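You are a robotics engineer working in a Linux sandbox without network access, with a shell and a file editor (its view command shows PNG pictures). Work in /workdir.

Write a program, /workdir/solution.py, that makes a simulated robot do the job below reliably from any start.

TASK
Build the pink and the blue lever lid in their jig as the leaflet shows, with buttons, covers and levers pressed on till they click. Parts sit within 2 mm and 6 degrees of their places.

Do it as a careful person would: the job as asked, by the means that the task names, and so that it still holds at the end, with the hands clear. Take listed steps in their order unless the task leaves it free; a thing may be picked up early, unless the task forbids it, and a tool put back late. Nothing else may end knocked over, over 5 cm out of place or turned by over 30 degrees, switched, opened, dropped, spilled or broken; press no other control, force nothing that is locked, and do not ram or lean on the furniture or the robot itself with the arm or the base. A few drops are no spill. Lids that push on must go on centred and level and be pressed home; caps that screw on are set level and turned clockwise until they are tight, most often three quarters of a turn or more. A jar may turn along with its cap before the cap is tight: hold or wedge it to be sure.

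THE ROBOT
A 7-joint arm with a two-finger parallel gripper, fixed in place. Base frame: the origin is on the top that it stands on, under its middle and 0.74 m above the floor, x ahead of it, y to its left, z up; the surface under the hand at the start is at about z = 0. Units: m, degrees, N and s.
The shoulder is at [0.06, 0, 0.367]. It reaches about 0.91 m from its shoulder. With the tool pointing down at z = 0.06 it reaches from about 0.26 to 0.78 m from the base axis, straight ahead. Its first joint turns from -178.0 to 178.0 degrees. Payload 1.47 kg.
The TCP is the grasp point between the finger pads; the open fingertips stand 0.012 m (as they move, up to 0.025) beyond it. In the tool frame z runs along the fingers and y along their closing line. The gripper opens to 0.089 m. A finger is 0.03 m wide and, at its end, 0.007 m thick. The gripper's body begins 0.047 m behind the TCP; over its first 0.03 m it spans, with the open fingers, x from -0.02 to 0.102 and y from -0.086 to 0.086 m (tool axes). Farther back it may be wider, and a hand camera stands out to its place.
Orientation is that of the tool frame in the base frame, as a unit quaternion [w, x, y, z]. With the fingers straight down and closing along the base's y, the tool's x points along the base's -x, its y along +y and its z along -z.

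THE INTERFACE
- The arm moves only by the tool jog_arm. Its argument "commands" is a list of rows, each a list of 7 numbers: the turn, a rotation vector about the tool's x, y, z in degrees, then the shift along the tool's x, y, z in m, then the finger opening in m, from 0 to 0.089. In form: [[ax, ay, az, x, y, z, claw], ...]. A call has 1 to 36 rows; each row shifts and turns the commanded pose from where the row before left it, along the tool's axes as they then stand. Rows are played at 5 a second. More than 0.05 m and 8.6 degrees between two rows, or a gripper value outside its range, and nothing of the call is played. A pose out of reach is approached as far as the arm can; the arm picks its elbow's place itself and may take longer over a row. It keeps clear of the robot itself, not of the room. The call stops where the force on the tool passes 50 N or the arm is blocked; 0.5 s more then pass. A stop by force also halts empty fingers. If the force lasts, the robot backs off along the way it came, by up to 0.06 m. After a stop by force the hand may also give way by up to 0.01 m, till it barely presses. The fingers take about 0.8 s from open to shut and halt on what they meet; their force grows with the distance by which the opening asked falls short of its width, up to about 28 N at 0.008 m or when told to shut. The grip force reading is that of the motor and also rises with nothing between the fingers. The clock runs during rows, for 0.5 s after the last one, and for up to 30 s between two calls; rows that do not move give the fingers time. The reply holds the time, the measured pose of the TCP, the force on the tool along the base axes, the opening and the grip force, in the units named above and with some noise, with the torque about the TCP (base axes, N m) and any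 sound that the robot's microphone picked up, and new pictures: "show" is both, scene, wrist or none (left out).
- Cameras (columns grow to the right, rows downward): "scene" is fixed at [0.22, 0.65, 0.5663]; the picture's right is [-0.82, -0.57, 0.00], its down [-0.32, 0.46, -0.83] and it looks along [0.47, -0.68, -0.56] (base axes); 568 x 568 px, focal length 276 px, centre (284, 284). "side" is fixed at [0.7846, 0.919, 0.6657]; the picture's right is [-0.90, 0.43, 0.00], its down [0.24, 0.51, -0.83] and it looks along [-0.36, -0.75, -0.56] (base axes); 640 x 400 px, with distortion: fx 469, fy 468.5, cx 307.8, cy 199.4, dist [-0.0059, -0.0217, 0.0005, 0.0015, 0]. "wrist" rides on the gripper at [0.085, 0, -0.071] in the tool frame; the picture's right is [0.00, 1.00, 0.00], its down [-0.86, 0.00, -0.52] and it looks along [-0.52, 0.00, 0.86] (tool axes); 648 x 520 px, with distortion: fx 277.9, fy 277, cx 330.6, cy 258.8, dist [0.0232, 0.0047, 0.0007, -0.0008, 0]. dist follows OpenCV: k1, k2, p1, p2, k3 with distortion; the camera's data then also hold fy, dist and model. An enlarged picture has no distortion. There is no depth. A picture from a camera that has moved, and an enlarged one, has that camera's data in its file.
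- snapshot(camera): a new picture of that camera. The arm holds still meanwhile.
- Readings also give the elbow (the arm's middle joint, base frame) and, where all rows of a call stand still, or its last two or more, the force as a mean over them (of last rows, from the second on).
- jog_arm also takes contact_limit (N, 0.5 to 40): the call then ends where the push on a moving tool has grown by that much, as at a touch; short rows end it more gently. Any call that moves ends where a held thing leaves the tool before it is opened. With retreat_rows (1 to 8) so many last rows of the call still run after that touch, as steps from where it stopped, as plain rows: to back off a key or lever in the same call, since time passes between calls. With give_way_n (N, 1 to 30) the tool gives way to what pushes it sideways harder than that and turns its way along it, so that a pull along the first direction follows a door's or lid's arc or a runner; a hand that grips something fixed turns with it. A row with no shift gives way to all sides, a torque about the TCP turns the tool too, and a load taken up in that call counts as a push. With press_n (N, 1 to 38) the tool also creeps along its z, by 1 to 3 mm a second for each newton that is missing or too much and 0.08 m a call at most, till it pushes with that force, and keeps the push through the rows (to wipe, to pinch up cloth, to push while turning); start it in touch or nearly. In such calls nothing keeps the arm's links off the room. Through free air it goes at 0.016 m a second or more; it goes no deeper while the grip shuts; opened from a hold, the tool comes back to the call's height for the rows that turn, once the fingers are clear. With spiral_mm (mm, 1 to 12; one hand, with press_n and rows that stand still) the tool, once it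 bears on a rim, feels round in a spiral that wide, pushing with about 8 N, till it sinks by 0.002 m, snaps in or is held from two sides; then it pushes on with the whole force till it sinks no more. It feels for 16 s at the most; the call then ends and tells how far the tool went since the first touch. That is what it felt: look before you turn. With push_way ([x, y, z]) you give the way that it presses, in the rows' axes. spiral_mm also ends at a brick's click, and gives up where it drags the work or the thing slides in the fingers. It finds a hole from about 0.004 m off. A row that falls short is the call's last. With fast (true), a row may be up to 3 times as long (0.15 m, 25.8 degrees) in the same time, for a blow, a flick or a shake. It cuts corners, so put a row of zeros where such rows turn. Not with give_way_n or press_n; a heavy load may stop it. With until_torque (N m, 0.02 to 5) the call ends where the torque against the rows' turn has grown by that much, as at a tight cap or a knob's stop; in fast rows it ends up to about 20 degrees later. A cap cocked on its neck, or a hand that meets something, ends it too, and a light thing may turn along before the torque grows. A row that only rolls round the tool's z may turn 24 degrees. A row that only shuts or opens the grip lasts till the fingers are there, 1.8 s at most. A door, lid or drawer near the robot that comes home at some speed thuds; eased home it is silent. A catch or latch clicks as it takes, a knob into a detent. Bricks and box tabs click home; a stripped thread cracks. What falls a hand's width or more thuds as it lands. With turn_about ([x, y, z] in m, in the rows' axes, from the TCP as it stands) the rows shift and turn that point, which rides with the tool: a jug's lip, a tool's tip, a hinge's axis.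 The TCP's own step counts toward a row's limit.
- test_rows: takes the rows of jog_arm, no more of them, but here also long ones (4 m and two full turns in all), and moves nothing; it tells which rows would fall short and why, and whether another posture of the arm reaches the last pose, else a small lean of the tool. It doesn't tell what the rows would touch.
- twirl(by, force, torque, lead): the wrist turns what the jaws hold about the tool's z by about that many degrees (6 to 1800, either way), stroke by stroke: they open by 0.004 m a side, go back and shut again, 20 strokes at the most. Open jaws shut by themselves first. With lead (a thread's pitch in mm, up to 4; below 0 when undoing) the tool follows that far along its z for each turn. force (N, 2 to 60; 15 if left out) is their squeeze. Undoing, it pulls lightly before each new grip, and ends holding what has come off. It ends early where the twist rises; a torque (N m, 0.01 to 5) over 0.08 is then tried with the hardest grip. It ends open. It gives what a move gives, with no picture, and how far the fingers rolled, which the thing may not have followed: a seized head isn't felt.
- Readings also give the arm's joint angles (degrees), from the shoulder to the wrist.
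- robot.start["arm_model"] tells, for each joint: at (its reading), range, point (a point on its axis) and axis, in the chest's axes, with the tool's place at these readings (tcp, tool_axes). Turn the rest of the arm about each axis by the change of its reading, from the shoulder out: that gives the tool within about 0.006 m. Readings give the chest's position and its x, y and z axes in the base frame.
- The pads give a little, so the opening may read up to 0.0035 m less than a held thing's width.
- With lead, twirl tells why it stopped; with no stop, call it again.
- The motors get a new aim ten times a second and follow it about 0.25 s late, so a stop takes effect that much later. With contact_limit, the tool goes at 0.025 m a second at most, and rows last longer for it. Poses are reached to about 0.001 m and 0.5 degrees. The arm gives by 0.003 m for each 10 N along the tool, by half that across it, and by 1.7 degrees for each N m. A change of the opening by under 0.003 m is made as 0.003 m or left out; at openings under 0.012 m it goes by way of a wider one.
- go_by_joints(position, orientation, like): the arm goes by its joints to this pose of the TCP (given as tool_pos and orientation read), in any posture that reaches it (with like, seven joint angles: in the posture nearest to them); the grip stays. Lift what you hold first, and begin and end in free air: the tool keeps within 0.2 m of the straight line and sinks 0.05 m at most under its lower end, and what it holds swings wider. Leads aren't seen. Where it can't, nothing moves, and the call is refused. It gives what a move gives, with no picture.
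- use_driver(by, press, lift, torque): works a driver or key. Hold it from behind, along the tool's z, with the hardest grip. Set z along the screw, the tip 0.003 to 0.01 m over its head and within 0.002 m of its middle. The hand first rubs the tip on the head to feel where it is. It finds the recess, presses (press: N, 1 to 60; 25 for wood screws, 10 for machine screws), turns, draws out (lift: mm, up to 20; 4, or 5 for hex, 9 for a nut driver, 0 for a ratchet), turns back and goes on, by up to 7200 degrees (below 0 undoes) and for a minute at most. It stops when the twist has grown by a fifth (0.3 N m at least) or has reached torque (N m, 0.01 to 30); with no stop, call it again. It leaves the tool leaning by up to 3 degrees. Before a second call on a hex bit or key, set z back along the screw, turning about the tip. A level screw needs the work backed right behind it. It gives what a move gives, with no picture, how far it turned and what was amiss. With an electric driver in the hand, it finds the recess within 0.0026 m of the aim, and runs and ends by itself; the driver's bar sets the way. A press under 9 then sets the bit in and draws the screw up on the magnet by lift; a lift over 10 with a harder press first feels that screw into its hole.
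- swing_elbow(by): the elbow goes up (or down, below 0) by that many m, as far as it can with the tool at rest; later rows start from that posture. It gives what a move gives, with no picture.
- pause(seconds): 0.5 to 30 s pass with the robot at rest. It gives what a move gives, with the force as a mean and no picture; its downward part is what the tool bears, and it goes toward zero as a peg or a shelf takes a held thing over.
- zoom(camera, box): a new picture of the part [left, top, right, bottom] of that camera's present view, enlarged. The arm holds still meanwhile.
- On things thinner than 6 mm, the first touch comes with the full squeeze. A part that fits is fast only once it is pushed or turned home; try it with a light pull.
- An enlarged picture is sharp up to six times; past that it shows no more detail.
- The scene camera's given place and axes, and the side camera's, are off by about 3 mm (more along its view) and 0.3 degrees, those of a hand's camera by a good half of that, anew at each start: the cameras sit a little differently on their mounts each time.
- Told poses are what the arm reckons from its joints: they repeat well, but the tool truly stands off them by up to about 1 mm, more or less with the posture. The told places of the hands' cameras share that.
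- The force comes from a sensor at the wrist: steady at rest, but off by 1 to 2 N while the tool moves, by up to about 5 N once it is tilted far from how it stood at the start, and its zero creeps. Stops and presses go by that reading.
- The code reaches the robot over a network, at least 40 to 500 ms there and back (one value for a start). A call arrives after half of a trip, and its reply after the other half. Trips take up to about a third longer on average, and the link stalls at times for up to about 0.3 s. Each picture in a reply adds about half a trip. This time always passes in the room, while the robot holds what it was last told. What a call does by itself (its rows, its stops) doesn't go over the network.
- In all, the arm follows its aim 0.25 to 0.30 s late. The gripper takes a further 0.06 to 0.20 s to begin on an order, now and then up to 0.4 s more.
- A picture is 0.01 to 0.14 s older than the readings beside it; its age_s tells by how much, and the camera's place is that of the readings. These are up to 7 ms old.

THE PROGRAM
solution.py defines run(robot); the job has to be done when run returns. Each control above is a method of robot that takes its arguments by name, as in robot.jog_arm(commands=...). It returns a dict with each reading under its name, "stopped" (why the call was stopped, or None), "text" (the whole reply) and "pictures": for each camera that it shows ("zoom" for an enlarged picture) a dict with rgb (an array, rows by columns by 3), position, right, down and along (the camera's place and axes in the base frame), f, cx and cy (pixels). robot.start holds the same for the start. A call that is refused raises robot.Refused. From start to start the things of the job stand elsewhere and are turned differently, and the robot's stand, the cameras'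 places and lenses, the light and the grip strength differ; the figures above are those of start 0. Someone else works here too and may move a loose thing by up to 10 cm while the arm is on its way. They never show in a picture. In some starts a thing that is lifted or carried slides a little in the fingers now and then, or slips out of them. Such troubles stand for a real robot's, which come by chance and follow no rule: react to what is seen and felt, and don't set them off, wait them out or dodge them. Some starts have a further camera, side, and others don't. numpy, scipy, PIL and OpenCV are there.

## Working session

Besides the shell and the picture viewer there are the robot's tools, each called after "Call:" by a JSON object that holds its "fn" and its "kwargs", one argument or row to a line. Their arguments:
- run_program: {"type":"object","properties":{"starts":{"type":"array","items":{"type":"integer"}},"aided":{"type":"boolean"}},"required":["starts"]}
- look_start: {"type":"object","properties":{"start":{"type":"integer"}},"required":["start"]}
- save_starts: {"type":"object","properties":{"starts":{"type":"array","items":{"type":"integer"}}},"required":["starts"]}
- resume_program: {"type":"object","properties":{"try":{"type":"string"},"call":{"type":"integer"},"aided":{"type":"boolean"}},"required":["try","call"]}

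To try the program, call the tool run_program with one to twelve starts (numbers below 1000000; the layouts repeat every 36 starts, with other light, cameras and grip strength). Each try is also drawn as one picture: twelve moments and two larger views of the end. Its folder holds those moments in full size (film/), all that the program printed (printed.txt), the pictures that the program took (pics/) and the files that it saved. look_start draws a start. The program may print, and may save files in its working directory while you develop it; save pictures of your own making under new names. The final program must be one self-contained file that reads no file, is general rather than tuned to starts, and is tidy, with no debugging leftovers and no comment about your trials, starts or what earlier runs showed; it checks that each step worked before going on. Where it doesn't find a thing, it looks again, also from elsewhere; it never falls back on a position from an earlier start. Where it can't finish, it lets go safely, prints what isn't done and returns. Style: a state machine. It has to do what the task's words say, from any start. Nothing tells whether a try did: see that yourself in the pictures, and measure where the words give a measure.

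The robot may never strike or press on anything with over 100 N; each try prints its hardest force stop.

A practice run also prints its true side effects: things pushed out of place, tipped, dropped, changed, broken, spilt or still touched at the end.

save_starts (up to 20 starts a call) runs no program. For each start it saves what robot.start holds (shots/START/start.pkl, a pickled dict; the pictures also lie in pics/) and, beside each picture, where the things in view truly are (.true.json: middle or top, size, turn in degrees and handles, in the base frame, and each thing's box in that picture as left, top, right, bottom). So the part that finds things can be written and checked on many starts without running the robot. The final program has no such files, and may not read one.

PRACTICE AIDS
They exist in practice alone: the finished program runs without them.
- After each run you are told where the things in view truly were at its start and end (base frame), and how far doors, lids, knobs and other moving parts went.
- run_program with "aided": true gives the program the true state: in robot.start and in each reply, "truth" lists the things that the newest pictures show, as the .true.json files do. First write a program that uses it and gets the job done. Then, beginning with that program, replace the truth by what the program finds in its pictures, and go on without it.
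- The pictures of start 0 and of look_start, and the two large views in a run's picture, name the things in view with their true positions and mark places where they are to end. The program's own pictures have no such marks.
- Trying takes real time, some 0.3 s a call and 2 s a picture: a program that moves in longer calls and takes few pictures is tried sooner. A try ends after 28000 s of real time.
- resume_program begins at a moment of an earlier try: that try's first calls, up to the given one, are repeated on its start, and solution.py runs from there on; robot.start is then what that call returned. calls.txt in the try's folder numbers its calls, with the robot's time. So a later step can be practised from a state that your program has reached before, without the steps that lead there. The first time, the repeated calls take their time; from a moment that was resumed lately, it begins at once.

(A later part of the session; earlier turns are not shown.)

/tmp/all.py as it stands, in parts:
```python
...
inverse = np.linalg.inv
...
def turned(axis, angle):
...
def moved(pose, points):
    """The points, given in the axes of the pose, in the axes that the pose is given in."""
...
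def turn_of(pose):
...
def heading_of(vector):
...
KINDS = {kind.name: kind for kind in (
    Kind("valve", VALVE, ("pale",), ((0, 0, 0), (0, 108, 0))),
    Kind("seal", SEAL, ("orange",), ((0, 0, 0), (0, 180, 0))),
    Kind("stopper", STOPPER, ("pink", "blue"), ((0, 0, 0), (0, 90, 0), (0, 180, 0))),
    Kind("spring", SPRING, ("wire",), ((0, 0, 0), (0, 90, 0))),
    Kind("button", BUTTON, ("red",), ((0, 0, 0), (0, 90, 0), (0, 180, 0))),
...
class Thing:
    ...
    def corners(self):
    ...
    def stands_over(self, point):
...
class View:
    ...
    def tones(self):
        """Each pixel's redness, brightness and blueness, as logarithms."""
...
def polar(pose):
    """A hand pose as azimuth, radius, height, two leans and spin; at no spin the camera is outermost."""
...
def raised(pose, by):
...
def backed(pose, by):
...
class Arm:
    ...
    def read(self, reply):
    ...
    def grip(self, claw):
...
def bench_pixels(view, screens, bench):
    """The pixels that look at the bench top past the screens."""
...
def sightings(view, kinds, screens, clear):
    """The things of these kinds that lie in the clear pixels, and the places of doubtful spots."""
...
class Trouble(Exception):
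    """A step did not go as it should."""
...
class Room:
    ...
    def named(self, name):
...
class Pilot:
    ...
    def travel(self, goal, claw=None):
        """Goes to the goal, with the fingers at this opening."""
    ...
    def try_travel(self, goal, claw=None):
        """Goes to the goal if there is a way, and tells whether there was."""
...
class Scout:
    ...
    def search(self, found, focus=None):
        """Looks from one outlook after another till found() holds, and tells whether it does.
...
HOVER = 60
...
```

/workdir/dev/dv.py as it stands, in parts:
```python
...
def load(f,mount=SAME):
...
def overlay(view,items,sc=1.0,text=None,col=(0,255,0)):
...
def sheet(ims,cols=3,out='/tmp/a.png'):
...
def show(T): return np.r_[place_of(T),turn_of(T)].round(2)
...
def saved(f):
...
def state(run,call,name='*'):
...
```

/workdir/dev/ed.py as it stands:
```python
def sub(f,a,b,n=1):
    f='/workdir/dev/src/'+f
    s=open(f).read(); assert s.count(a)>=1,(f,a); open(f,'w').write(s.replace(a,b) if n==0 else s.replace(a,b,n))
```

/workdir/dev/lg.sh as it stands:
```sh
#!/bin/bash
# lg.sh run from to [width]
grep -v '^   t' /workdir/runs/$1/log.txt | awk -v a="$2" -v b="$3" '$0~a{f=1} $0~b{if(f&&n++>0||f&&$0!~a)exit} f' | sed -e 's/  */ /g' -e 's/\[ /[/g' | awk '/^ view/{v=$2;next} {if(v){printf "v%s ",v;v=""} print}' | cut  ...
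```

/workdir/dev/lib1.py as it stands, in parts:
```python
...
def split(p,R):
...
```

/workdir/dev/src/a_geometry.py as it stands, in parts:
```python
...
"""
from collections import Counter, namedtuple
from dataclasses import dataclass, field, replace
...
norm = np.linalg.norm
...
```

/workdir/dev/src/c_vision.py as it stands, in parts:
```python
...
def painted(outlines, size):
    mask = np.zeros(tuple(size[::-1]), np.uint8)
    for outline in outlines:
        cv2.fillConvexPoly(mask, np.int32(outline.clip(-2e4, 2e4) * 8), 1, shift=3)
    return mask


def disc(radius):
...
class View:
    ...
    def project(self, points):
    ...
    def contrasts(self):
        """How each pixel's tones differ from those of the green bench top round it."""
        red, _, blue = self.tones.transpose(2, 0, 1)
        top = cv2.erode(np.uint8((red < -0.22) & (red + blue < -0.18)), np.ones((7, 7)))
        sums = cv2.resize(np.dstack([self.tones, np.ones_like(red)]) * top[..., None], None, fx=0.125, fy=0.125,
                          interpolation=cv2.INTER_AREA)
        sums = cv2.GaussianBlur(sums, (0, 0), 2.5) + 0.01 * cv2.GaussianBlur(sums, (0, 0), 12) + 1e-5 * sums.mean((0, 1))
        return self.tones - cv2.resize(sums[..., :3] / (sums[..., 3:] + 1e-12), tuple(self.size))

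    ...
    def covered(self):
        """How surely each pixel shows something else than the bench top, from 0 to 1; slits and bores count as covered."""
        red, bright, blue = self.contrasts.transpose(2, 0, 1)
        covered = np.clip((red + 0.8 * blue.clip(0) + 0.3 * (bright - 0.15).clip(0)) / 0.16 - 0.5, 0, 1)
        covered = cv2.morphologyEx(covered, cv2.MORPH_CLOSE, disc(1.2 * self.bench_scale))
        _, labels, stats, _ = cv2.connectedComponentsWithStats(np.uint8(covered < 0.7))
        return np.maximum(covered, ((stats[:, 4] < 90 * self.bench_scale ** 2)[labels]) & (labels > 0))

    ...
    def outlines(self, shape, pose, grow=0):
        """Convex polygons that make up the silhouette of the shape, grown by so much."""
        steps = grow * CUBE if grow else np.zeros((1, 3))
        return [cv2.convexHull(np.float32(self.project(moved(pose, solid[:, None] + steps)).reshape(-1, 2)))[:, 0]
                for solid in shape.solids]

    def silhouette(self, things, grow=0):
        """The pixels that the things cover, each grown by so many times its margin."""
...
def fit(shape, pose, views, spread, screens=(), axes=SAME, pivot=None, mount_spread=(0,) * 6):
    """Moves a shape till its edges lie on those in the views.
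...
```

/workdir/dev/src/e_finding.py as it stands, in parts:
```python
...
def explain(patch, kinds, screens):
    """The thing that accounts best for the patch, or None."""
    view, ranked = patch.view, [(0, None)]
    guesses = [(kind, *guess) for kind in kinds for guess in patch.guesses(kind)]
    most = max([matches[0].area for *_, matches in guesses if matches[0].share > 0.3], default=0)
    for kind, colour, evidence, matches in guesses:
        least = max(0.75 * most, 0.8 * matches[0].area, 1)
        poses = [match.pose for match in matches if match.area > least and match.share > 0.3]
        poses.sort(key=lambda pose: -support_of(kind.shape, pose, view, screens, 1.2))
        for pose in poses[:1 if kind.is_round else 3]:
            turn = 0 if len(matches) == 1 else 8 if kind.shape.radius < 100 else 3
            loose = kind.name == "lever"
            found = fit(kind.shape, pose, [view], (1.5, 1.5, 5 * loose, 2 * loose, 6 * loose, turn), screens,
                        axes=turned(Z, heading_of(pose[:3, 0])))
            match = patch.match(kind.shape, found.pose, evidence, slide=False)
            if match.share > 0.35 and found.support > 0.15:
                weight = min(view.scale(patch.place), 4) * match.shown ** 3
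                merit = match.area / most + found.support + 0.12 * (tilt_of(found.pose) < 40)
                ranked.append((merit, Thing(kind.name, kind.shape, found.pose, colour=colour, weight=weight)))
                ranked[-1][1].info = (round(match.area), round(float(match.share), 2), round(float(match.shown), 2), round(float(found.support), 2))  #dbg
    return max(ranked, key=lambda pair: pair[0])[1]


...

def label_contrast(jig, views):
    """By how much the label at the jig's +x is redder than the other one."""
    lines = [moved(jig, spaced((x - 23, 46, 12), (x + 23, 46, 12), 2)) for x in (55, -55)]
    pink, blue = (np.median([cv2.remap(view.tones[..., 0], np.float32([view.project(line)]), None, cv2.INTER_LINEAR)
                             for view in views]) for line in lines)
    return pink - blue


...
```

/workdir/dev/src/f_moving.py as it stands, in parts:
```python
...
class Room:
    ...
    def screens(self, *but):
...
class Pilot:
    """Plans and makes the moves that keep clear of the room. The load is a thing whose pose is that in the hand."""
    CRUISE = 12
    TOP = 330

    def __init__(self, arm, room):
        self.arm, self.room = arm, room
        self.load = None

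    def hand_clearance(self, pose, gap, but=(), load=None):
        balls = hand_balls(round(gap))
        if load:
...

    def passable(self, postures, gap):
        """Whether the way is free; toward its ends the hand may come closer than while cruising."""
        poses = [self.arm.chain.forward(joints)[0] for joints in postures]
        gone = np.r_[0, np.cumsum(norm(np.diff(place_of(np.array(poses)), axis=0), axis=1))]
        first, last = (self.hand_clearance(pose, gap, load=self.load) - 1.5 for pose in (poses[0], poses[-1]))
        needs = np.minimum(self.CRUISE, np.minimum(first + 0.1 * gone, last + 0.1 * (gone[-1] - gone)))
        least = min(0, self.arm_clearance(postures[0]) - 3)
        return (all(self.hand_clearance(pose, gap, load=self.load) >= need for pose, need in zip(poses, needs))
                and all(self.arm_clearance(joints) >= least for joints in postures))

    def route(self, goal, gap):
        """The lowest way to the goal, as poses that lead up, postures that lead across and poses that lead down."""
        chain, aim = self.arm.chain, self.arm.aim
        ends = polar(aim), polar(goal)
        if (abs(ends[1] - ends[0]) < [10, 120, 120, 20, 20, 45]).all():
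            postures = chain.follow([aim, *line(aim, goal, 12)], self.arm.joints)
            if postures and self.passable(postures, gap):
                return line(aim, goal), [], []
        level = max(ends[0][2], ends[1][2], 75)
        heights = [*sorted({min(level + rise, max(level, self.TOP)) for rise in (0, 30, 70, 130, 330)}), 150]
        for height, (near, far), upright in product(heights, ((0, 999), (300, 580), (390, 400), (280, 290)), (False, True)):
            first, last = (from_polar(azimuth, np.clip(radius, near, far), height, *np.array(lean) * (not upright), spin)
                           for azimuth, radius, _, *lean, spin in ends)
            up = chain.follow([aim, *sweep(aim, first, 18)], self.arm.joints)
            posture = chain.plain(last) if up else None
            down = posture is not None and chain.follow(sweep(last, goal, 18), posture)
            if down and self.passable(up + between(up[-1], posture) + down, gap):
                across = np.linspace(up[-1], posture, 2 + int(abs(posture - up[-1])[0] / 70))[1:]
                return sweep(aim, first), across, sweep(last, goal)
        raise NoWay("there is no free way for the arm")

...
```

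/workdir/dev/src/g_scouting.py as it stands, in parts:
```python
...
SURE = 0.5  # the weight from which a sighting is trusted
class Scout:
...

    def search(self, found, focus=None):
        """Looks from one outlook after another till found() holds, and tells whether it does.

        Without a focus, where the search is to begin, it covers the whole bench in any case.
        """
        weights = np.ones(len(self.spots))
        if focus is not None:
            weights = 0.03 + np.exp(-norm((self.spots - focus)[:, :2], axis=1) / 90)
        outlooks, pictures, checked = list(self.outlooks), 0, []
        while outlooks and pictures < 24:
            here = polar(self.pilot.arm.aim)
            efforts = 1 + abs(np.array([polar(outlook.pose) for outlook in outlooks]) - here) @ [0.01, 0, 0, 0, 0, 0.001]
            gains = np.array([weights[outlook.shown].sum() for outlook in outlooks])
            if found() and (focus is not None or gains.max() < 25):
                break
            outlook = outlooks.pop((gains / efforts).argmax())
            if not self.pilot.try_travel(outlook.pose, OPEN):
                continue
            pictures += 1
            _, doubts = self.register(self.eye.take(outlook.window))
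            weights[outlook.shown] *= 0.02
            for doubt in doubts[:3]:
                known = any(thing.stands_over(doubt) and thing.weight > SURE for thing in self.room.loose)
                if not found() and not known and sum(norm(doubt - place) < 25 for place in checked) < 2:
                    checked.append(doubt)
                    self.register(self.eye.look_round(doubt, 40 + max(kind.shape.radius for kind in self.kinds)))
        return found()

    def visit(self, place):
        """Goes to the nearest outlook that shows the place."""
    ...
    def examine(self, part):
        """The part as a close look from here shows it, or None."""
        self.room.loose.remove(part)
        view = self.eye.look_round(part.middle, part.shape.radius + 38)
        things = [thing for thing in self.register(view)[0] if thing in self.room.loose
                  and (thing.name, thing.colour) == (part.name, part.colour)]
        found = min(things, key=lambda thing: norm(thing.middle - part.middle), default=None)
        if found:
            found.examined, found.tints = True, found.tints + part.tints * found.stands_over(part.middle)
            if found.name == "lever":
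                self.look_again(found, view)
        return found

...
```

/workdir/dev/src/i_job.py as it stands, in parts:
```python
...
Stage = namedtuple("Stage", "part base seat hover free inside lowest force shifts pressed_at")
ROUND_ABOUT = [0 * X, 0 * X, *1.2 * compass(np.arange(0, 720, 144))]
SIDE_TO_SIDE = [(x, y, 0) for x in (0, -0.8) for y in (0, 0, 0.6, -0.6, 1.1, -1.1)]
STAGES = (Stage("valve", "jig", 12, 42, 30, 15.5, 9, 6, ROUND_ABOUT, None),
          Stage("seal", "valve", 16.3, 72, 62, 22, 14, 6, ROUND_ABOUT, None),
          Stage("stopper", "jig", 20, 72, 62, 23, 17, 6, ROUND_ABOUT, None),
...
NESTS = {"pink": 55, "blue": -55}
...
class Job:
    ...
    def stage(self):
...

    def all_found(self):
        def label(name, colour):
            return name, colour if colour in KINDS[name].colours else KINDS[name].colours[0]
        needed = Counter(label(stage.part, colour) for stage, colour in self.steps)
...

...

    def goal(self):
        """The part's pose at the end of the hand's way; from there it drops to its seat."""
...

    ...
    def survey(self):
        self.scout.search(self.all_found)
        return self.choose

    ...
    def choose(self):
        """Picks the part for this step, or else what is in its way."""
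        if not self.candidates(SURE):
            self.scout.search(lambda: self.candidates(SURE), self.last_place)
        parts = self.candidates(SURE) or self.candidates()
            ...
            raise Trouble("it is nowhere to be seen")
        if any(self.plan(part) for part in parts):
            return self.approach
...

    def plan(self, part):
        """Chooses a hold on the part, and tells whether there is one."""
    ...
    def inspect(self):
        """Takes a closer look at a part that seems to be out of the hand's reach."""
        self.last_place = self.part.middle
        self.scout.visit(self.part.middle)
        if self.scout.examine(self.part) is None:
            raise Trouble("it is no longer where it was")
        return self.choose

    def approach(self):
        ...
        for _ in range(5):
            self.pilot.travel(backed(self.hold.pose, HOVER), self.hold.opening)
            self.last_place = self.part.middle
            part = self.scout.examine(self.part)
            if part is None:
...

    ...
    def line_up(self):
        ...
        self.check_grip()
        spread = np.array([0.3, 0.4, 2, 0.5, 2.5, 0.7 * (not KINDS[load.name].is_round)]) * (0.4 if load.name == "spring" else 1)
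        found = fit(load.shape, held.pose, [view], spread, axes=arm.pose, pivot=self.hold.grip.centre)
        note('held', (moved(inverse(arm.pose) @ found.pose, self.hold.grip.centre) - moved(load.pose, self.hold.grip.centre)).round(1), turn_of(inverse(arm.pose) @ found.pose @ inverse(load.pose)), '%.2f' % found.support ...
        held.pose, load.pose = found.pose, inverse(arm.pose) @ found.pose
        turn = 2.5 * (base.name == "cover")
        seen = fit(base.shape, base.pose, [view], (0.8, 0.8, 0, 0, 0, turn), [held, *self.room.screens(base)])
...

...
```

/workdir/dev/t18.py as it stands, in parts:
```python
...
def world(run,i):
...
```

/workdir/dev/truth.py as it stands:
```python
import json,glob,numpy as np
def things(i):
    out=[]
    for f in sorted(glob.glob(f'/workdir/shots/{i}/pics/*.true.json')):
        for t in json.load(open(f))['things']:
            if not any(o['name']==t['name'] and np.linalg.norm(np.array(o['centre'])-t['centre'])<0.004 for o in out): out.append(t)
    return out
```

View /tmp/a.png

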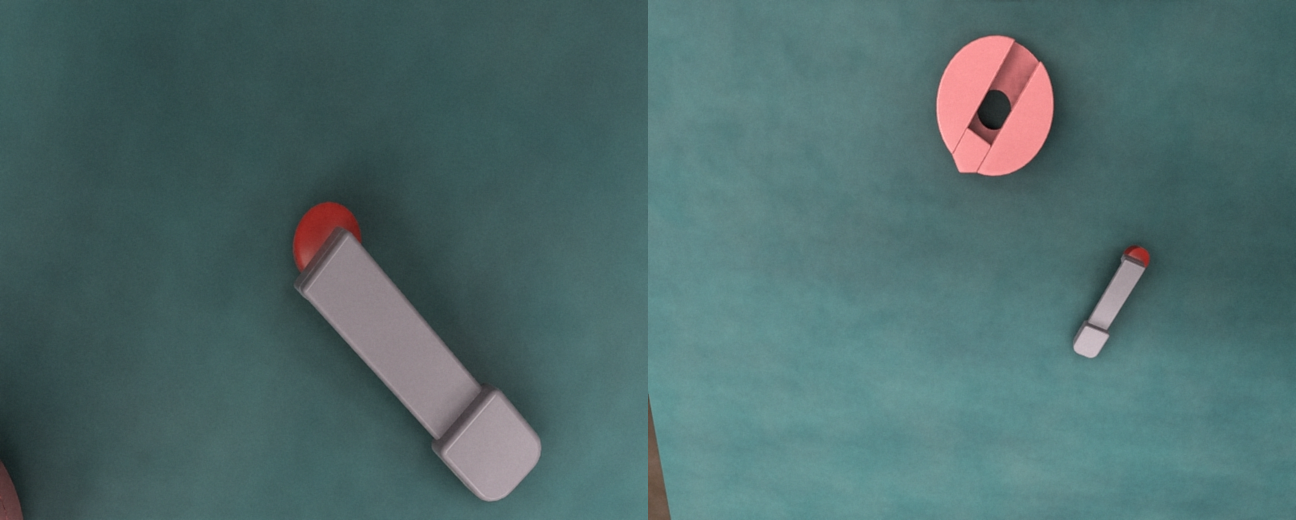

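```bash
cd /workdir/dev; python3 - <<'EOF'
from ed import sub
sub('c_vision.py','''        return [cv2.convexHull(np.float32(self.project(moved(pose, solid[:, None] + steps)).reshape(-1, 2)))[:, 0]
                for solid in shape.solids]
''','''        solids = [self.ahead(moved(pose, solid[:, None] + steps).reshape(-1, 3)) for solid in shape.solids]
        return [cv2.convexHull(np.float32(self.project(corners)))[:, 0] for corners in solids if len(corners)]

    def ahead(self, corners):
        """The corners of as much of a convex solid as lies ahead of the camera."""
        depths = (corners - self.eye) @ self.pose[:3, 2] - 25
        front = depths > 0
        shares = depths[front, None] / (depths[front, None] - depths[~front])
        cuts = corners[front, None] + shares[..., None] * (corners[~front] - corners[front, None])
        return np.vstack([corners[front], cuts.reshape(-1, 3)])
''')
sub('c_vision.py','outline.clip(-2e4, 2e4)','outline.clip(-6e4, 6e4)')
sub('e_finding.py','''    most = max([matches[0].area for *_, matches in guesses if matches[0].share > 0.3], default=0)''','''    most = max([1, *(matches[0].area for *_, matches in guesses if matches[0].share > 0.3)])''')
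sub('f_moving.py','''    CRUISE = 12
    TOP''','''    TOP''')
sub('f_moving.py','''    def passable(self, postures, gap):
        """Whether the way is free; toward its ends the hand may come closer than while cruising."""''','''    def passable(self, postures, gap, berth):
        """Whether the way is free; toward its ends the hand may come closer to things than the berth."""''')
sub('f_moving.py','np.minimum(self.CRUISE,','np.minimum(berth,')
sub('f_moving.py','''            if postures and self.passable(postures, gap):''','''            if postures and self.passable(postures, gap, 12):''')
sub('f_moving.py','''        for height, (near, far), upright in product(heights, ((0, 999), (300, 580), (390, 400), (280, 290)), (False, True)):''','''        rings = (0, 999), (300, 580), (390, 400), (280, 290)
        for berth, height, (near, far), upright in product((12, 2), heights, rings, (False, True)):''')
sub('f_moving.py','''+ down, gap):''','''+ down, gap, berth):''')
EOF
cat > t19.py <<'EOF'
from t18 import *
arm,room,pilot,pl,L,J=world('022_start5',5)
v=saved('/workdir/runs/022_start5/v039.png')
print([(t.name,v.silhouette([t],1.5).mean().round(2)) for t in room.screens()+v.screens])
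j=state('022_start7',92,'approach'); t=time.time(); r=j.pilot.route(backed(j.hold.pose,60),28); print([len(x) for x in r],polar(r[0][-1]),time.time()-t)
lines=open('/workdir/runs/022_start5/log.txt').read().split('STATE ')
for s in lines:
    if s.startswith('line_up'):
        call=int(s.split('\n')[0].split()[-1]); n=int(re.search(r'view (\d+)',s)[1])
        j=state('022_start5',call,'line_up'); v=saved('/workdir/runs/022_start5/v%03d.png'%n); load=j.pilot.load
        if j.attempts: continue
        P=v.hand@load.pose; c=j.hold.grip.centre; axes=turned(Z,heading_of(v.hand[:3,1])-90); flat=not KINDS[load.name].is_round
        fs=[fit(load.shape,P,[v],(.3,.4,1,.5,2,.7*flat),axes=axes,pivot=c)]+[fit(load.shape,raised(P,-d),[v],(.6,.4,2.5,.5,6,.7*flat),axes=axes,pivot=c) for d in (3,8)]
        print(n,load.name,*(f'{(moved(f.pose,c)-moved(P,c))@axes[:3,:3]} {turn_of(f.pose@inverse(P))@axes[:3,1]:.1f} {f.support:.2f};' for f in fs))
EOF
python3 t19.py
```

```text
[('stand', np.float64(0.29)), ('pole', np.float64(0.0)), ('leaflet', np.float64(0.0)), ('jig', np.float64(0.07)), ('hand', np.float64(0.03))]
[3, 1, 6] [-12.8 280.  144.   12.1   3.9 -71.8] 4.996145009994507
33 valve [0.  0.2 0.5] -0.7 0.54; [0.1 0.2 0.5] -0.7 0.54; [ 0.3  0.4 -3.2] -5.1 0.39;
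50 valve [-0.3  0.2 -0.2] -0.3 0.51; [-0.7  0.2  0.1] -0.7 0.53; [-0.6  0.3  0. ] -0.6 0.53;
53 seal [0.1 0.1 0.5] 0.8 0.45; [ 0.7 -0.1 -0.3] 0.1 0.44; [ 0.9 -0.1 -0.6] -0.3 0.44;
56 seal [ 0.1 -0.   0.9] 0.1 0.27; [0.2 0.1 0.3] 2.5 0.26; [ 0.1 -0.  -7.3] 2.3 0.08;
60 stopper [0.1 0.  0.3] 0.1 0.61; [0.1 0.  0.3] 0.1 0.60; [0.1 0.  0.3] 0.1 0.60;
63 stopper [ 0.1 -0.   0.3] 0.1 0.58; [ 0.2 -0.   0.3] 0.1 0.58; [-0.5  0.1 -3.7] -12.6 0.24;
66 spring [ 0.  -0.1  0.4] -1.2 0.50; [-0.1  0.  -1. ] -2.7 0.46; [-0.1  0.1 -9.6] 3.8 0.34;
69 spring [ 0.1 -0.1  0.3] -2.8 0.46; [-0.1 -0.  -2.7] 3.5 0.37; [-0.   0.  -8.6] -2.0 0.31;
72 button [ 0.1 -0.   0.3] 0.2 0.50; [ 0.5 -0.  -0.1] 0.1 0.52; [-0.2 -0.  -9.5] 1.4 0.34;
155 button [ 0.2 -0.1  0.4] 0.0 0.45; [ 0.6 -0.1 -0.2] 0.2 0.47; [-0.  -0.  -8.1] -3.5 0.37;
158 cover [-0.1  0.3  0. ] -0.5 0.13; [-0.8 -0.1 -8.8] -0.2 0.50; [-0.7 -0.1 -8.9] -0.3 0.50;
165 cover [0.5 0.1 0.1] 0.2 0.44; [ 0.9  0.1 -0.1] 0.1 0.46; [ 0.6  0.1 -8.6] -0.1 0.22;
169 lever [ 0.3 -0.   0.1] -0.7 0.46; [ 0.6 -0.  -0.1] -1.1 0.48; [ 0.7  0.  -2.7] 2.4 0.47;
187 lever [ 0.2 -0.   0.6] -0.6 0.65; [ 0.4 -0.   0.5] -0.8 0.66; [-0.1  0.3 -6.2] 6.8 0.44;
```

```bash
cd /workdir/dev; python3 - <<'EOF'
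from ed import sub
sub('i_job.py','''        spread = np.array([0.3, 0.4, 2, 0.5, 2.5, 0.7 * (not KINDS[load.name].is_round)]) * (0.4 if load.name == "spring" else 1)
        found = fit(load.shape, held.pose, [view], spread, axes=arm.pose, pivot=self.hold.grip.centre)
''','''        found = fit_held(held, view, arm.pose, self.hold.grip.centre)
''')
sub('i_job.py','''        held.pose, load.pose = found.pose, inverse(arm.pose) @ found.pose
''','''        if found.support < 0.17:
            raise Trouble("it has shifted in the fingers")
        held.pose, load.pose = found.pose, inverse(arm.pose) @ found.pose
''')
sub('e_finding.py','''def label_contrast(''','''def fit_held(part, view, hand, pivot):
    """Where a held part is: as it was taken, or else slid down between the fingers."""
    axes, turn = turned(Z, heading_of(hand[:3, 1]) - 90), 0.7 * (not KINDS[part.name].is_round)
    found = fit(part.shape, part.pose, [view], (0.3, 0.4, 1, 0.5, 2, turn), axes=axes, pivot=pivot)
    for drop in (3, 8):
        if found.support < 0.42:
            slid = fit(part.shape, raised(part.pose, -drop), [view], (0.4, 0.4, 2.5, 0.5, 5, turn), axes=axes, pivot=pivot)
            found = slid if slid.support > found.support + 0.07 else found
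    return found


def label_contrast(''')
sub('i_job.py','''SIDE_TO_SIDE = [(x, y, 0) for x in (0, -0.8) for y in (0, 0, 0.6, -0.6, 1.1, -1.1)]''','''SIDE_TO_SIDE = [(x, y, 0) for y in (0, 0, 0.6, -0.6, 1.1, -1.1) for x in (-0.5, -1.2)]''')
sub('i_job.py','''Stage("seal", "valve", 16.3, 72, 62, 22, 14, 6,''','''Stage("seal", "valve", 16.3, 72, 62, 22, 14, 10,''')
s=open('src/i_job.py').read()
a=s.index('    def all_found(self):'); b=s.index('    def goal(self):')
s=s[:a]+'''    def lookalikes(self):
        """The loose things of the kind and colour that the present step needs."""
        return [part for part in self.room.named(self.stage.part) if part.colour == self.colour or part.colour not in NESTS]

    def candidates(self):
        """The well seen parts that would do for the present step. The pink lid has the darker lever."""
        parts = [part for part in self.lookalikes() if part.weight > SURE]
        if self.stage.part == "lever":
            wanted = 2 if self.colour == "pink" else 1
            parts = sorted(parts, key=lambda lever: -lever.weight)[:wanted]
            return [min(parts, key=lambda lever: np.mean(lever.tints))] if len(parts) == wanted else []
        return sorted(parts, key=lambda part: norm(part.middle - self.jig.middle))

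'''+s[b:]
a=s.index('        if not self.candidates(SURE):'); b=s.index('        if any(self.plan(part) for part in parts):')
s=s[:a]+'''        if not self.candidates():
            self.part = max((part for part in self.lookalikes() if part.weight <= SURE), key=lambda part: part.weight, default=None)
            if self.part:
                return self.inspect
            if not self.scout.search(self.candidates, self.last_place):
                self.troubles += 1
                raise Trouble("it is nowhere to be seen")
        parts = self.candidates()
'''+s[b:]
open('src/i_job.py','w').write(s)
sub('i_job.py','self.scout.search(self.all_found)','self.scout.search()')
sub('i_job.py','''        """Takes a closer look at a part that seems to be out of the hand's reach."""
        self.last_place = self.part.middle
        self.scout.visit(self.part.middle)
        if self.scout.examine(self.part) is None:
            raise Trouble("it is no longer where it was")
        return self.choose
''','''        """Takes a closer look at a part that was badly seen or seems to be out of the hand's reach."""
        self.last_place = self.part.middle
        self.scout.visit(self.part)
        if self.scout.examine(self.part) is None:
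            raise Trouble("it is not where it seemed to be")
        return self.choose
''')
sub('i_job.py','''            self.pilot.travel(backed(self.hold.pose, HOVER), self.hold.opening)
            self.last_place = self.part.middle
''','''            if not self.pilot.try_travel(backed(self.hold.pose, HOVER), self.hold.opening):
                self.shunned.append(self.hold.pose)
                raise Trouble("there is no free way to it")
            self.last_place = self.part.middle
''')
sub('a_geometry.py','from collections import Counter, namedtuple','from collections import namedtuple')
sub('g_scouting.py','''    def search(self, found, focus=None):
        """Looks from one outlook after another till found() holds, and tells whether it does.

        Without a focus, where the search is to begin, it covers the whole bench in any case.
        """
''','''    def search(self, found=None, focus=None):
        """Looks from one outlook after another, first round the focus, till found() holds, and tells whether it does.

        With nothing to be found, it looks till it has covered the bench.
        """
''')
sub('g_scouting.py','''            if found() and (focus is not None or gains.max() < 25):''','''            if found() if found else gains.max() < 20:''')
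sub('g_scouting.py','''                if not found() and not known and''','''                if not (known or found and found()) and''')
sub('g_scouting.py','''        return found()
''','''        return found and found()
''')
sub('g_scouting.py','''            found.examined, found.tints = True, found.tints + part.tints * found.stands_over(part.middle)
''','''            found.examined, found.weight = True, max(found.weight, 1)
            found.tints += part.tints * found.stands_over(part.middle)
''')
EOF
./lg.sh 018_start1 'STATE choose cover blue' 'XXX' 400 | grep -v STATE | grep -i 'cover\|TROUBLE' | sed -e 's/\(rest\|lever\) [a-z]* \[[^]]*\] ([^)]*) w[0-9.]*\( (old)\)\?;//g' | cut -c1-170 | head -40
```

```text
plan cover [252. 74.7 -0. 0. 0. 21.3] [21.2 205.9 33.8 -7. 12.1 30. ] open 74 cost 4.5 True
TROUBLE it is no longer where it was
v72  seen  cover blue [220.5 -4.8 -0. 0. 0. 15.2] (2294, 0.65, 1.0, 0.65) w1.4; doubts [443. 33.]
plan cover [220.5 -4.8 -0. 0. 0. 15.2] [-1.7 160.5 35.4 1.5 28. -3.1] open 74 cost 8.9 False
TROUBLE it is no longer where it was
v74  seen  cover blue [220.1 -4.9 -0. 0. 0. 15.1] (2016, 0.58, 1.0, 0.6) w1.4; doubts
plan cover [220.1 -4.9 -0. 0. 0. 15.1] [-1.8 160.1 35.4 -12.7 25. 26.9] open 74 cost 9.2 False
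TROUBLE it is no longer where it was
v76  seen  cover blue [220.1 -5.1 -0. 0. 0. 15. ] (1973, 0.57, 1.0, 0.6) w1.4; doubts
plan cover [220.1 -5.1 -0. 0. 0. 15. ] [-1.8 160.1 35.4 -23.4 15.3 56.9] open 74 cost 9.5 False
v77  seen cover blue [220.8 -3.9 0. 0. 0. 15.1] (2329, 0.69, 1.0, 0.52) w4.0; doubts
plan cover [220.8 -3.9 0. 0. 0. 15.1] [-1.4 160.8 35.4 -23.4 15.4 56.5] open 74 cost 8.5 False
v78  seen cover blue [350.9 -80.3 0. 0. 0. 35. ] (2697, 0.81, 1.0, 0.48) w4.0; doubts
plan cover [350.9 -80.3 0. 0. 0. 35. ] [-15.4 301.7 30.8 -0. -0. 80.4] open 74 cost 0.5 True
v79  seen cover blue [350.7 -80.9 0. 0. 0. 34.9] (2642, 0.72, 1.0, 0.59) w3.7; doubts
plan cover [350.7 -80.9 0. 0. 0. 34.9] [-15.5 301.7 30.8 -0. -0. 80.4] open 74 cost 0.0 True
TROUBLE the arm the held thing left the tool; the commanded pose is now the measured one
v85  seen cover blue [669. 121.9 30. 72.7 -63.7 -63.7] (791, 0.43, 0.54, 0.52) w0.4; doubts
v91  seen cover blue [669.2 121.6 30. 72.4 -64.2 -64.2] (965, 0.51, 0.29, 0.36) w0.1 (old); doubts
v101  seen  cover blue [669.3 121.9 30. 72.7 -63.6 -63.6] (860, 0.51, 0.34, 0.48) w0.1 (old);  doubts
TROUBLE it is no longer where it was
v116  seen cover blue [670.1 122.3 30. 72.6 -63.9 -63.9] (830, 0.41, 0.22, 0.32) w0.0; doubts
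v120  seen   cover blue [669.1 121. 30. 72.2 -64.5 -64.5] (797, 0.5, 0.29, 0.44) w0.0; doubts
TROUBLE it is no longer where it was
v142  seen cover blue [668.6 121.5 30. 72.7 -63.8 -63.8] (786, 0.42, 0.54, 0.53) w0.4; doubts
v147  seen   cover blue [669.3 121.9 30. 72.3 -64.3 -64.3] (799, 0.5, 0.29, 0.44) w0.0 (old); doubts
TROUBLE it is no longer where it was
```

```bash
cd /workdir/dev; cat > t19.py <<'EOF'
from t18 import *
arm,room,pilot,pl,L,J=world('018_start1',1)
ims=[]
for n in (73,76,77,85,116,142):
    v=saved('/workdir/runs/018_start1/v%03d.png'%n); sc=room.screens()
    clear=bench_pixels(v,sc,L); th,d=sightings(v,list(KINDS.values()),sc,clear)
    print(n,[(t.name,show(t.pose),t.info) for t in th],d)
    im=overlay(v,th,.65,n); cov=cv2.resize(np.uint8(v.covered*200*clear+50*~clear),im.shape[1::-1])
    ims+=[im,np.dstack([cov]*3)]
sheet(ims,4)
EOF
python3 t19.py
```

```text
73 [] [array([198.5,  -2.2,   8. ])]
76 [('rest', array([406.5,  59.8,   0. ,   0. ,   0. ,   0.2]), (1761, 0.89, 1.0, 0.51)), ('cover', array([220.1,  -5.1,  -0. ,   0. ,   0. ,  15. ]), (1973, 0.57, 1.0, 0.6))] []
77 [('cover', array([220.8,  -3.9,   0. ,   0. ,   0. ,  15.1]), (2329, 0.69, 1.0, 0.52))] []
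85 [('cover', array([669. , 121.9,  30. ,  72.7, -63.7, -63.7]), (1001, 0.48, 0.61, 0.52))] []
116 [('cover', array([670.1, 122.3,  30. ,  72.6, -63.9, -63.9]), (902, 0.45, 0.23, 0.32))] []
142 [('cover', array([668.5, 121.5,  30. ,  72.7, -63.8, -63.8]), (1041, 0.49, 0.62, 0.53))] []
```

View /tmp/a.png

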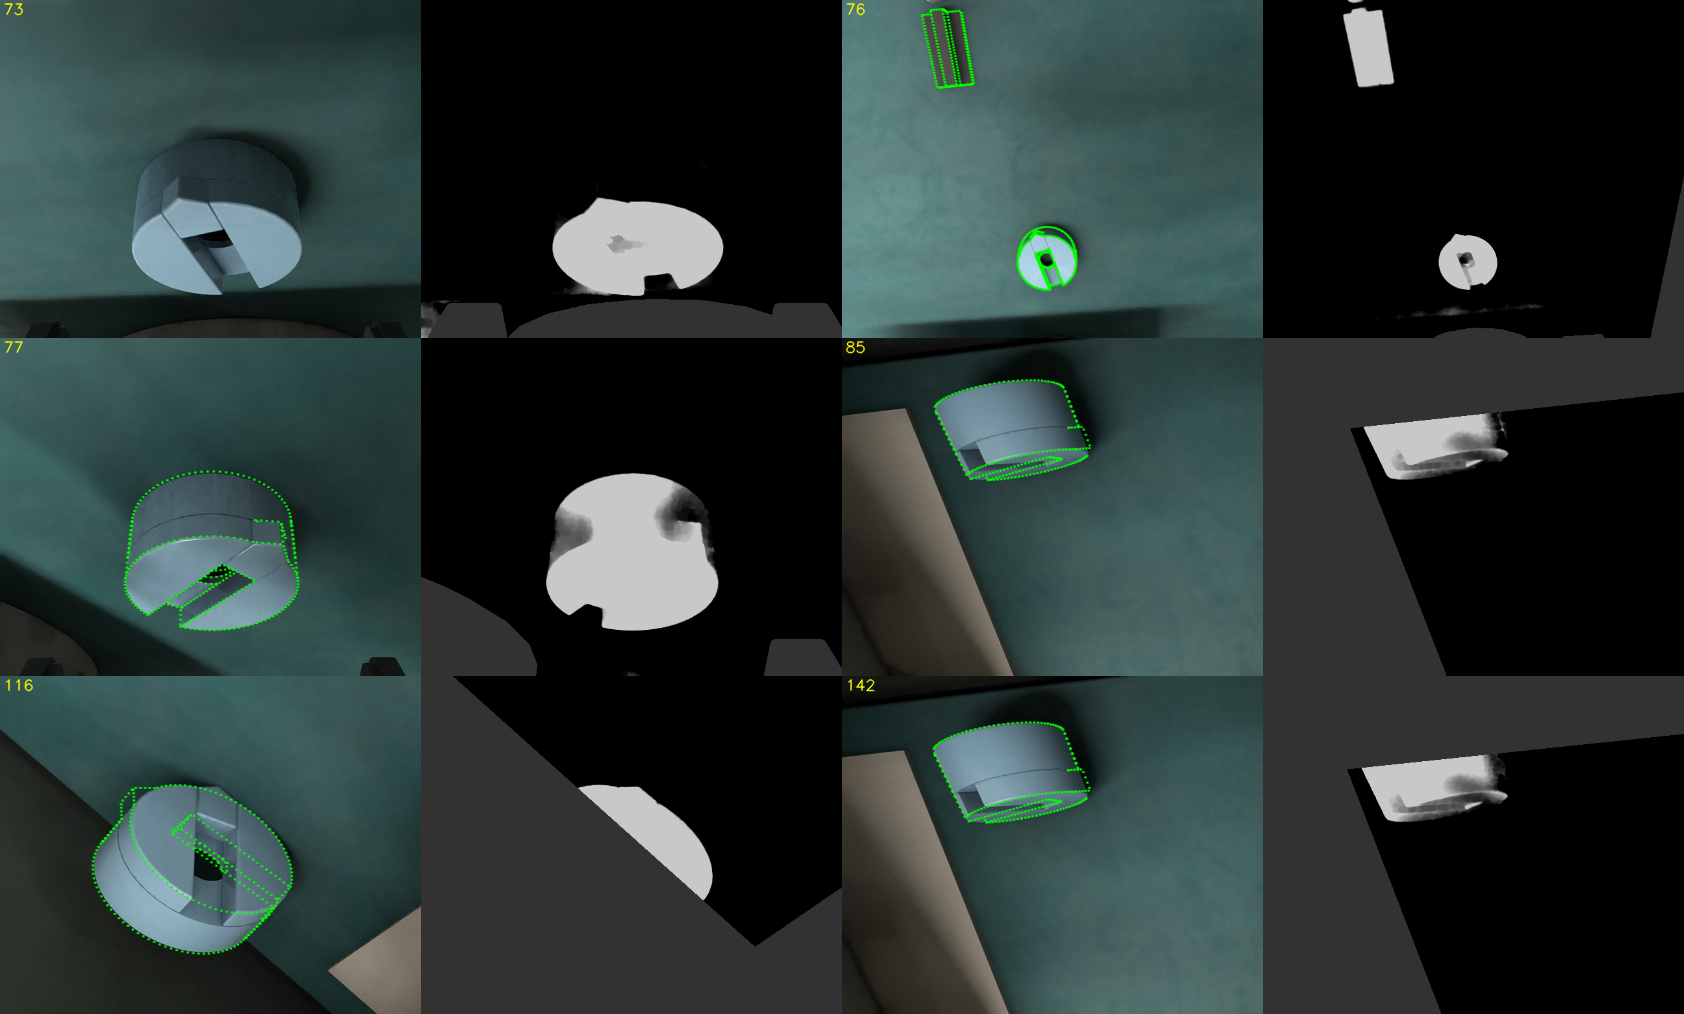

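```bash
cd /workdir/dev; cat > t19.py <<'EOF'
from dv import *
ims=[]
for f in ('018_start1/v073','018_start1/v077','022_start5/v164','018_start1/v085'):
    v=saved(f'/workdir/runs/{f}.png'); r,b,bl=v.tones.transpose(2,0,1)
    g=lambda a,lo,hi: cv2.applyColorMap(np.uint8(np.clip((a-lo)/(hi-lo),0,1)*255),cv2.COLORMAP_JET)
    ims+=[cv2.resize(i,None,fx=.5,fy=.5) for i in (v.rgb[...,::-1],g(r,-.6,0),g(bl,-.1,.2),g(r+2.5*bl,-.6,.3))]
sheet(ims,4)
EOF
python3 t19.py
```

```text
(no output)
```

View /tmp/a.png

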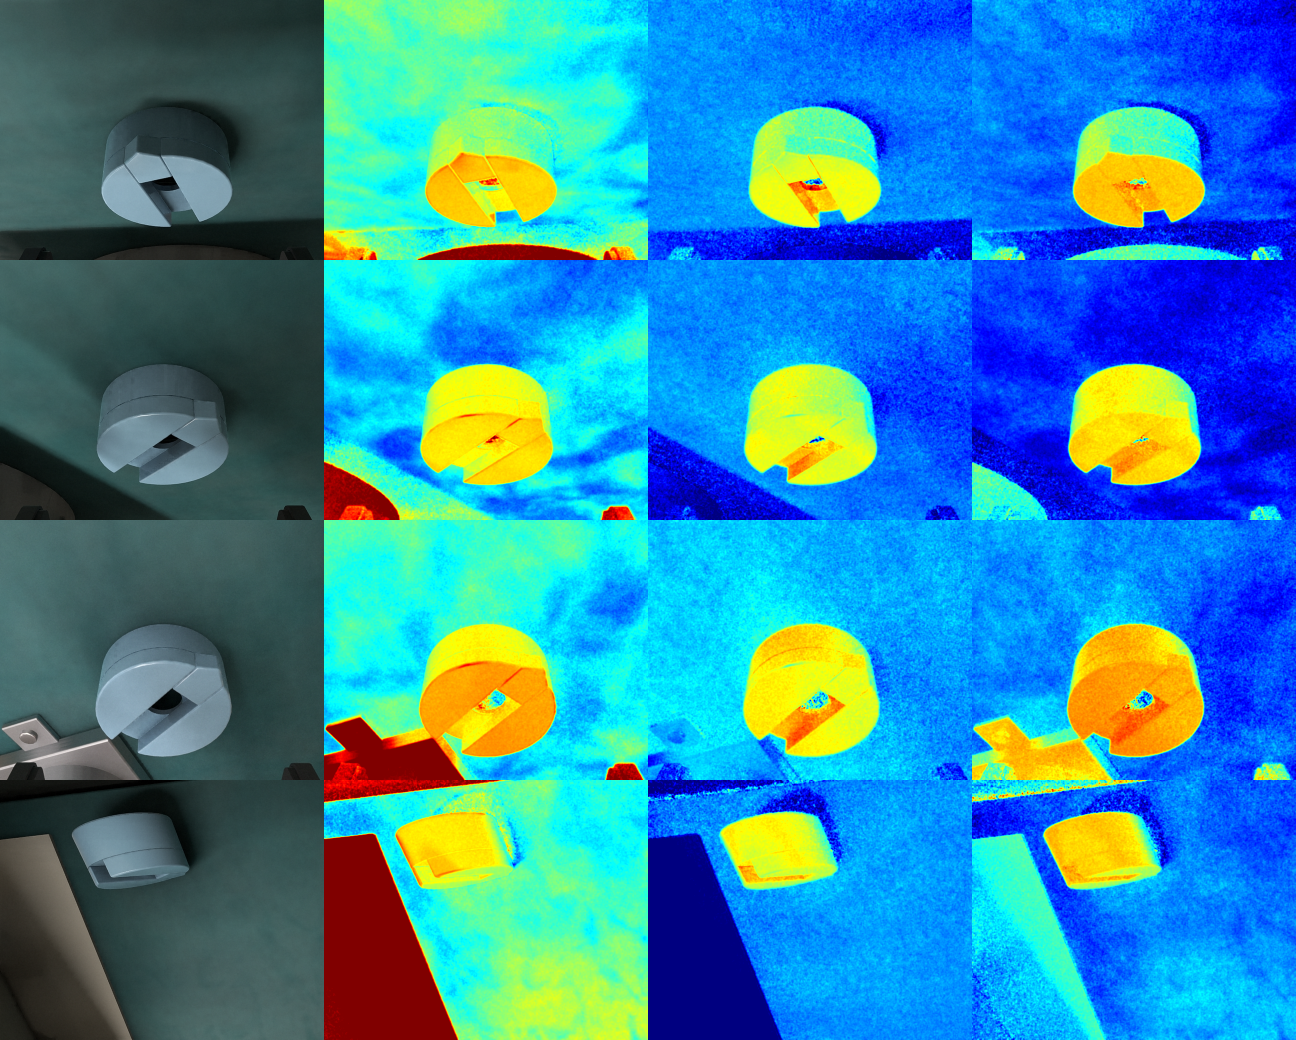

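```bash
cd /workdir/dev; python3 - <<'EOF'
from ed import sub
sub('c_vision.py','''        top = cv2.erode(np.uint8((red < -0.22) & (red + blue < -0.18)), np.ones((7, 7)))
''','''        green = (red < -0.22) & (red + blue < -0.18)
        usual = np.median(blue[green]) if green.any() else 0
        top = cv2.erode(np.uint8(green & (cv2.blur(blue, (5, 5)) < usual + 0.05)), np.ones((7, 7)))
''')
sub('c_vision.py','''        covered = np.clip((red + 0.8 * blue.clip(0) + 0.3 * (bright - 0.15).clip(0)) / 0.16 - 0.5, 0, 1)
''','''        strangeness = np.maximum(red + 0.8 * blue.clip(0) + 0.3 * (bright - 0.15).clip(0), 2.4 * cv2.blur(blue, (3, 3)))
        covered = np.clip(strangeness / 0.16 - 0.5, 0, 1)
''')
EOF
cat > t20.py <<'EOF'
from t18 import *
import random
res=[]
for d in sorted(glob.glob('/workdir/runs/*/log.txt')):
    d=os.path.dirname(d); fs=sorted(glob.glob(d+'/v*.pkl'))
    try: arm,room,pilot,pl,L,J=world(os.path.basename(d),0)
    except Exception as e: continue
    for f in fs[4:40:3]:
        try: v=saved(f.replace('.pkl','.png'))
        except Exception: continue
        red,bright,blue=v.contrasts.transpose(2,0,1)
        old=(red+0.8*blue.clip(0)+0.3*(bright-0.15).clip(0))>0.16
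        clear=bench_pixels(v,room.screens(),L)
        new=cv2.morphologyEx(np.uint8((2.4*cv2.blur(blue,(3,3))>0.16)&~old&clear),cv2.MORPH_OPEN,disc(1.0*v.bench_scale))
        im=v.rgb[...,::-1].copy(); cs=cv2.findContours(new,cv2.RETR_LIST,cv2.CHAIN_APPROX_NONE)[0]; cv2.drawContours(im,cs,-1,(0,0,255),2)
        cv2.putText(im,f[14:-4],(3,24),0,.9,(0,255,255),2)
        res.append((new.sum()/v.bench_scale**2,cv2.resize(im,None,fx=.4,fy=.4,interpolation=cv2.INTER_AREA)))
res.sort(key=lambda r:-r[0]); print(len(res),[round(r[0]) for r in res[:30]])
sheet([r[1] for r in res[:20]],5)
EOF
python3 t20.py
```

```text
Traceback (most recent call last):
  File "/workdir/dev/t20.py", line 13, in <module>
    clear=bench_pixels(v,room.screens(),L)
  File "/tmp/all.py", line 894, in bench_pixels
    hidden = cv2.dilate(np.uint8(view.silhouette([*view.screens, *screens], 1.5)), disc(1.5 * view.bench_scale))
                                 ~~~~~~~~~~~~~~~^^^^^^^^^^^^^^^^^^^^^^^^^^^^^^^^
  File "/tmp/all.py", line 464, in silhouette
    self.outlines(thing.shape, thing.pose, grow * thing.margin)], self.size) > 0
    ~~~~~~~~~~~~~^^^^^^^^^^^^^^^^^^^^^^^^^^^^^^^^^^^^^^^^^^^^^^
  File "/tmp/all.py", line 450, in outlines
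    solids = [self.ahead(moved(pose, solid[:, None] + steps).reshape(-1, 3)) for solid in shape.solids]
                         ~~~~~^^^^^^^^^^^^^^^^^^^^^^^^^^^^^^
  File "/tmp/all.py", line 38, in moved
    return np.asarray(points) @ pose[:3, :3].T + pose[:3, 3]
                                ~~~~^^^^^^^^
TypeError: 'NoneType' object is not subscriptable
```

View /tmp/a.png

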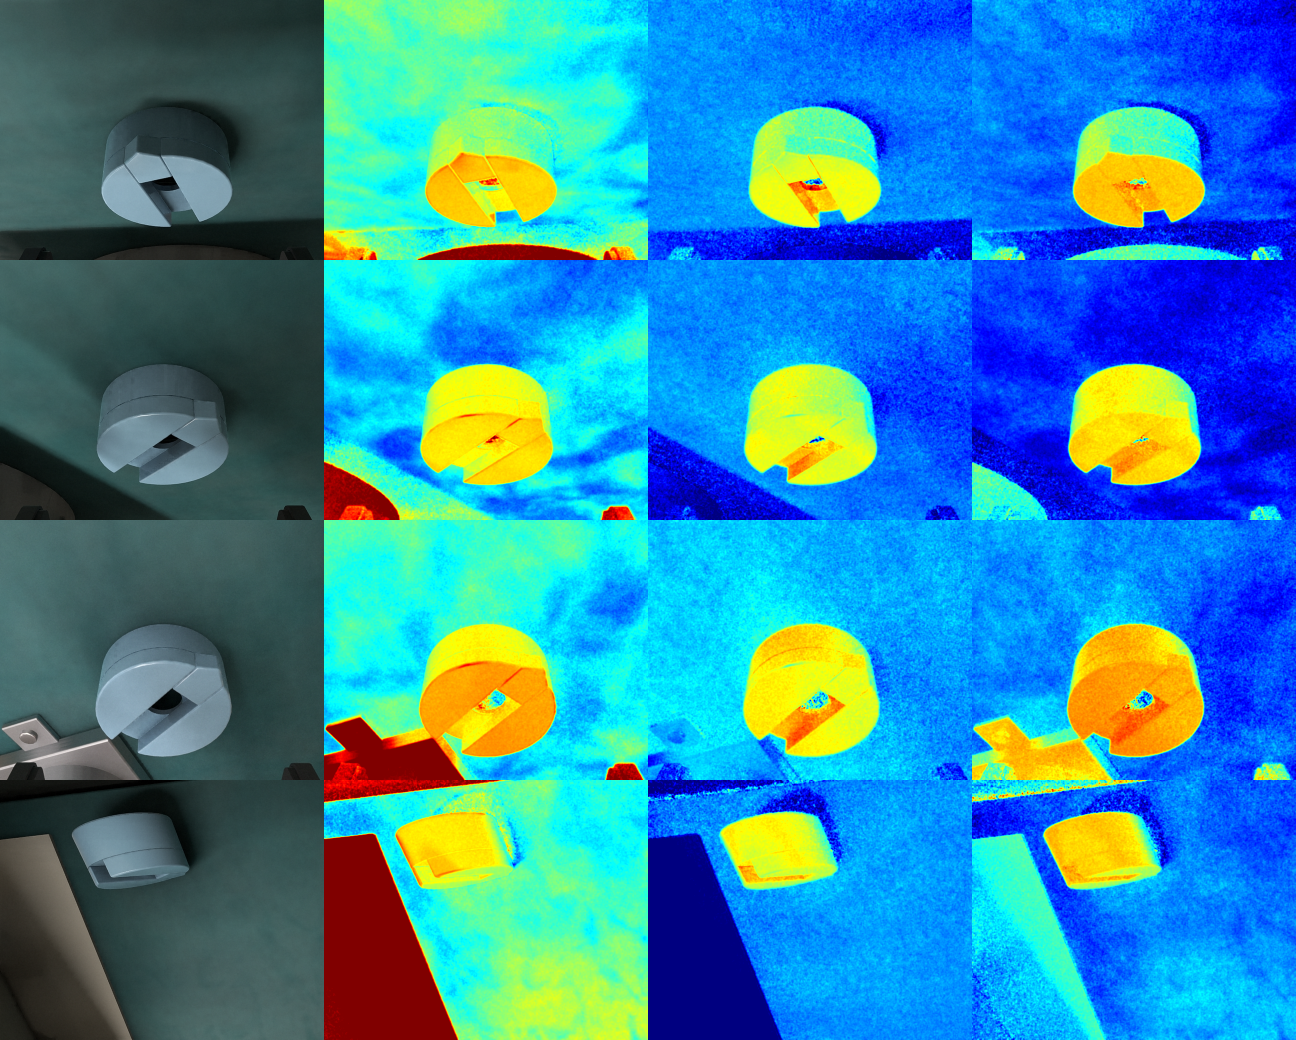

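```bash
cd /workdir/dev; sed -i 's/    for f in fs\[4:40:3\]:/    if L is None or J is None: continue\n    for f in fs[4:40:3]:/' t20.py; python3 t20.py
```

```text
102 [346, 246, 217, 194, 92, 76, 51, 43, 0, 0, 0, 0, 0, 0, 0, 0, 0, 0, 0, 0, 0, 0, 0, 0, 0, 0, 0, 0, 0, 0]
```

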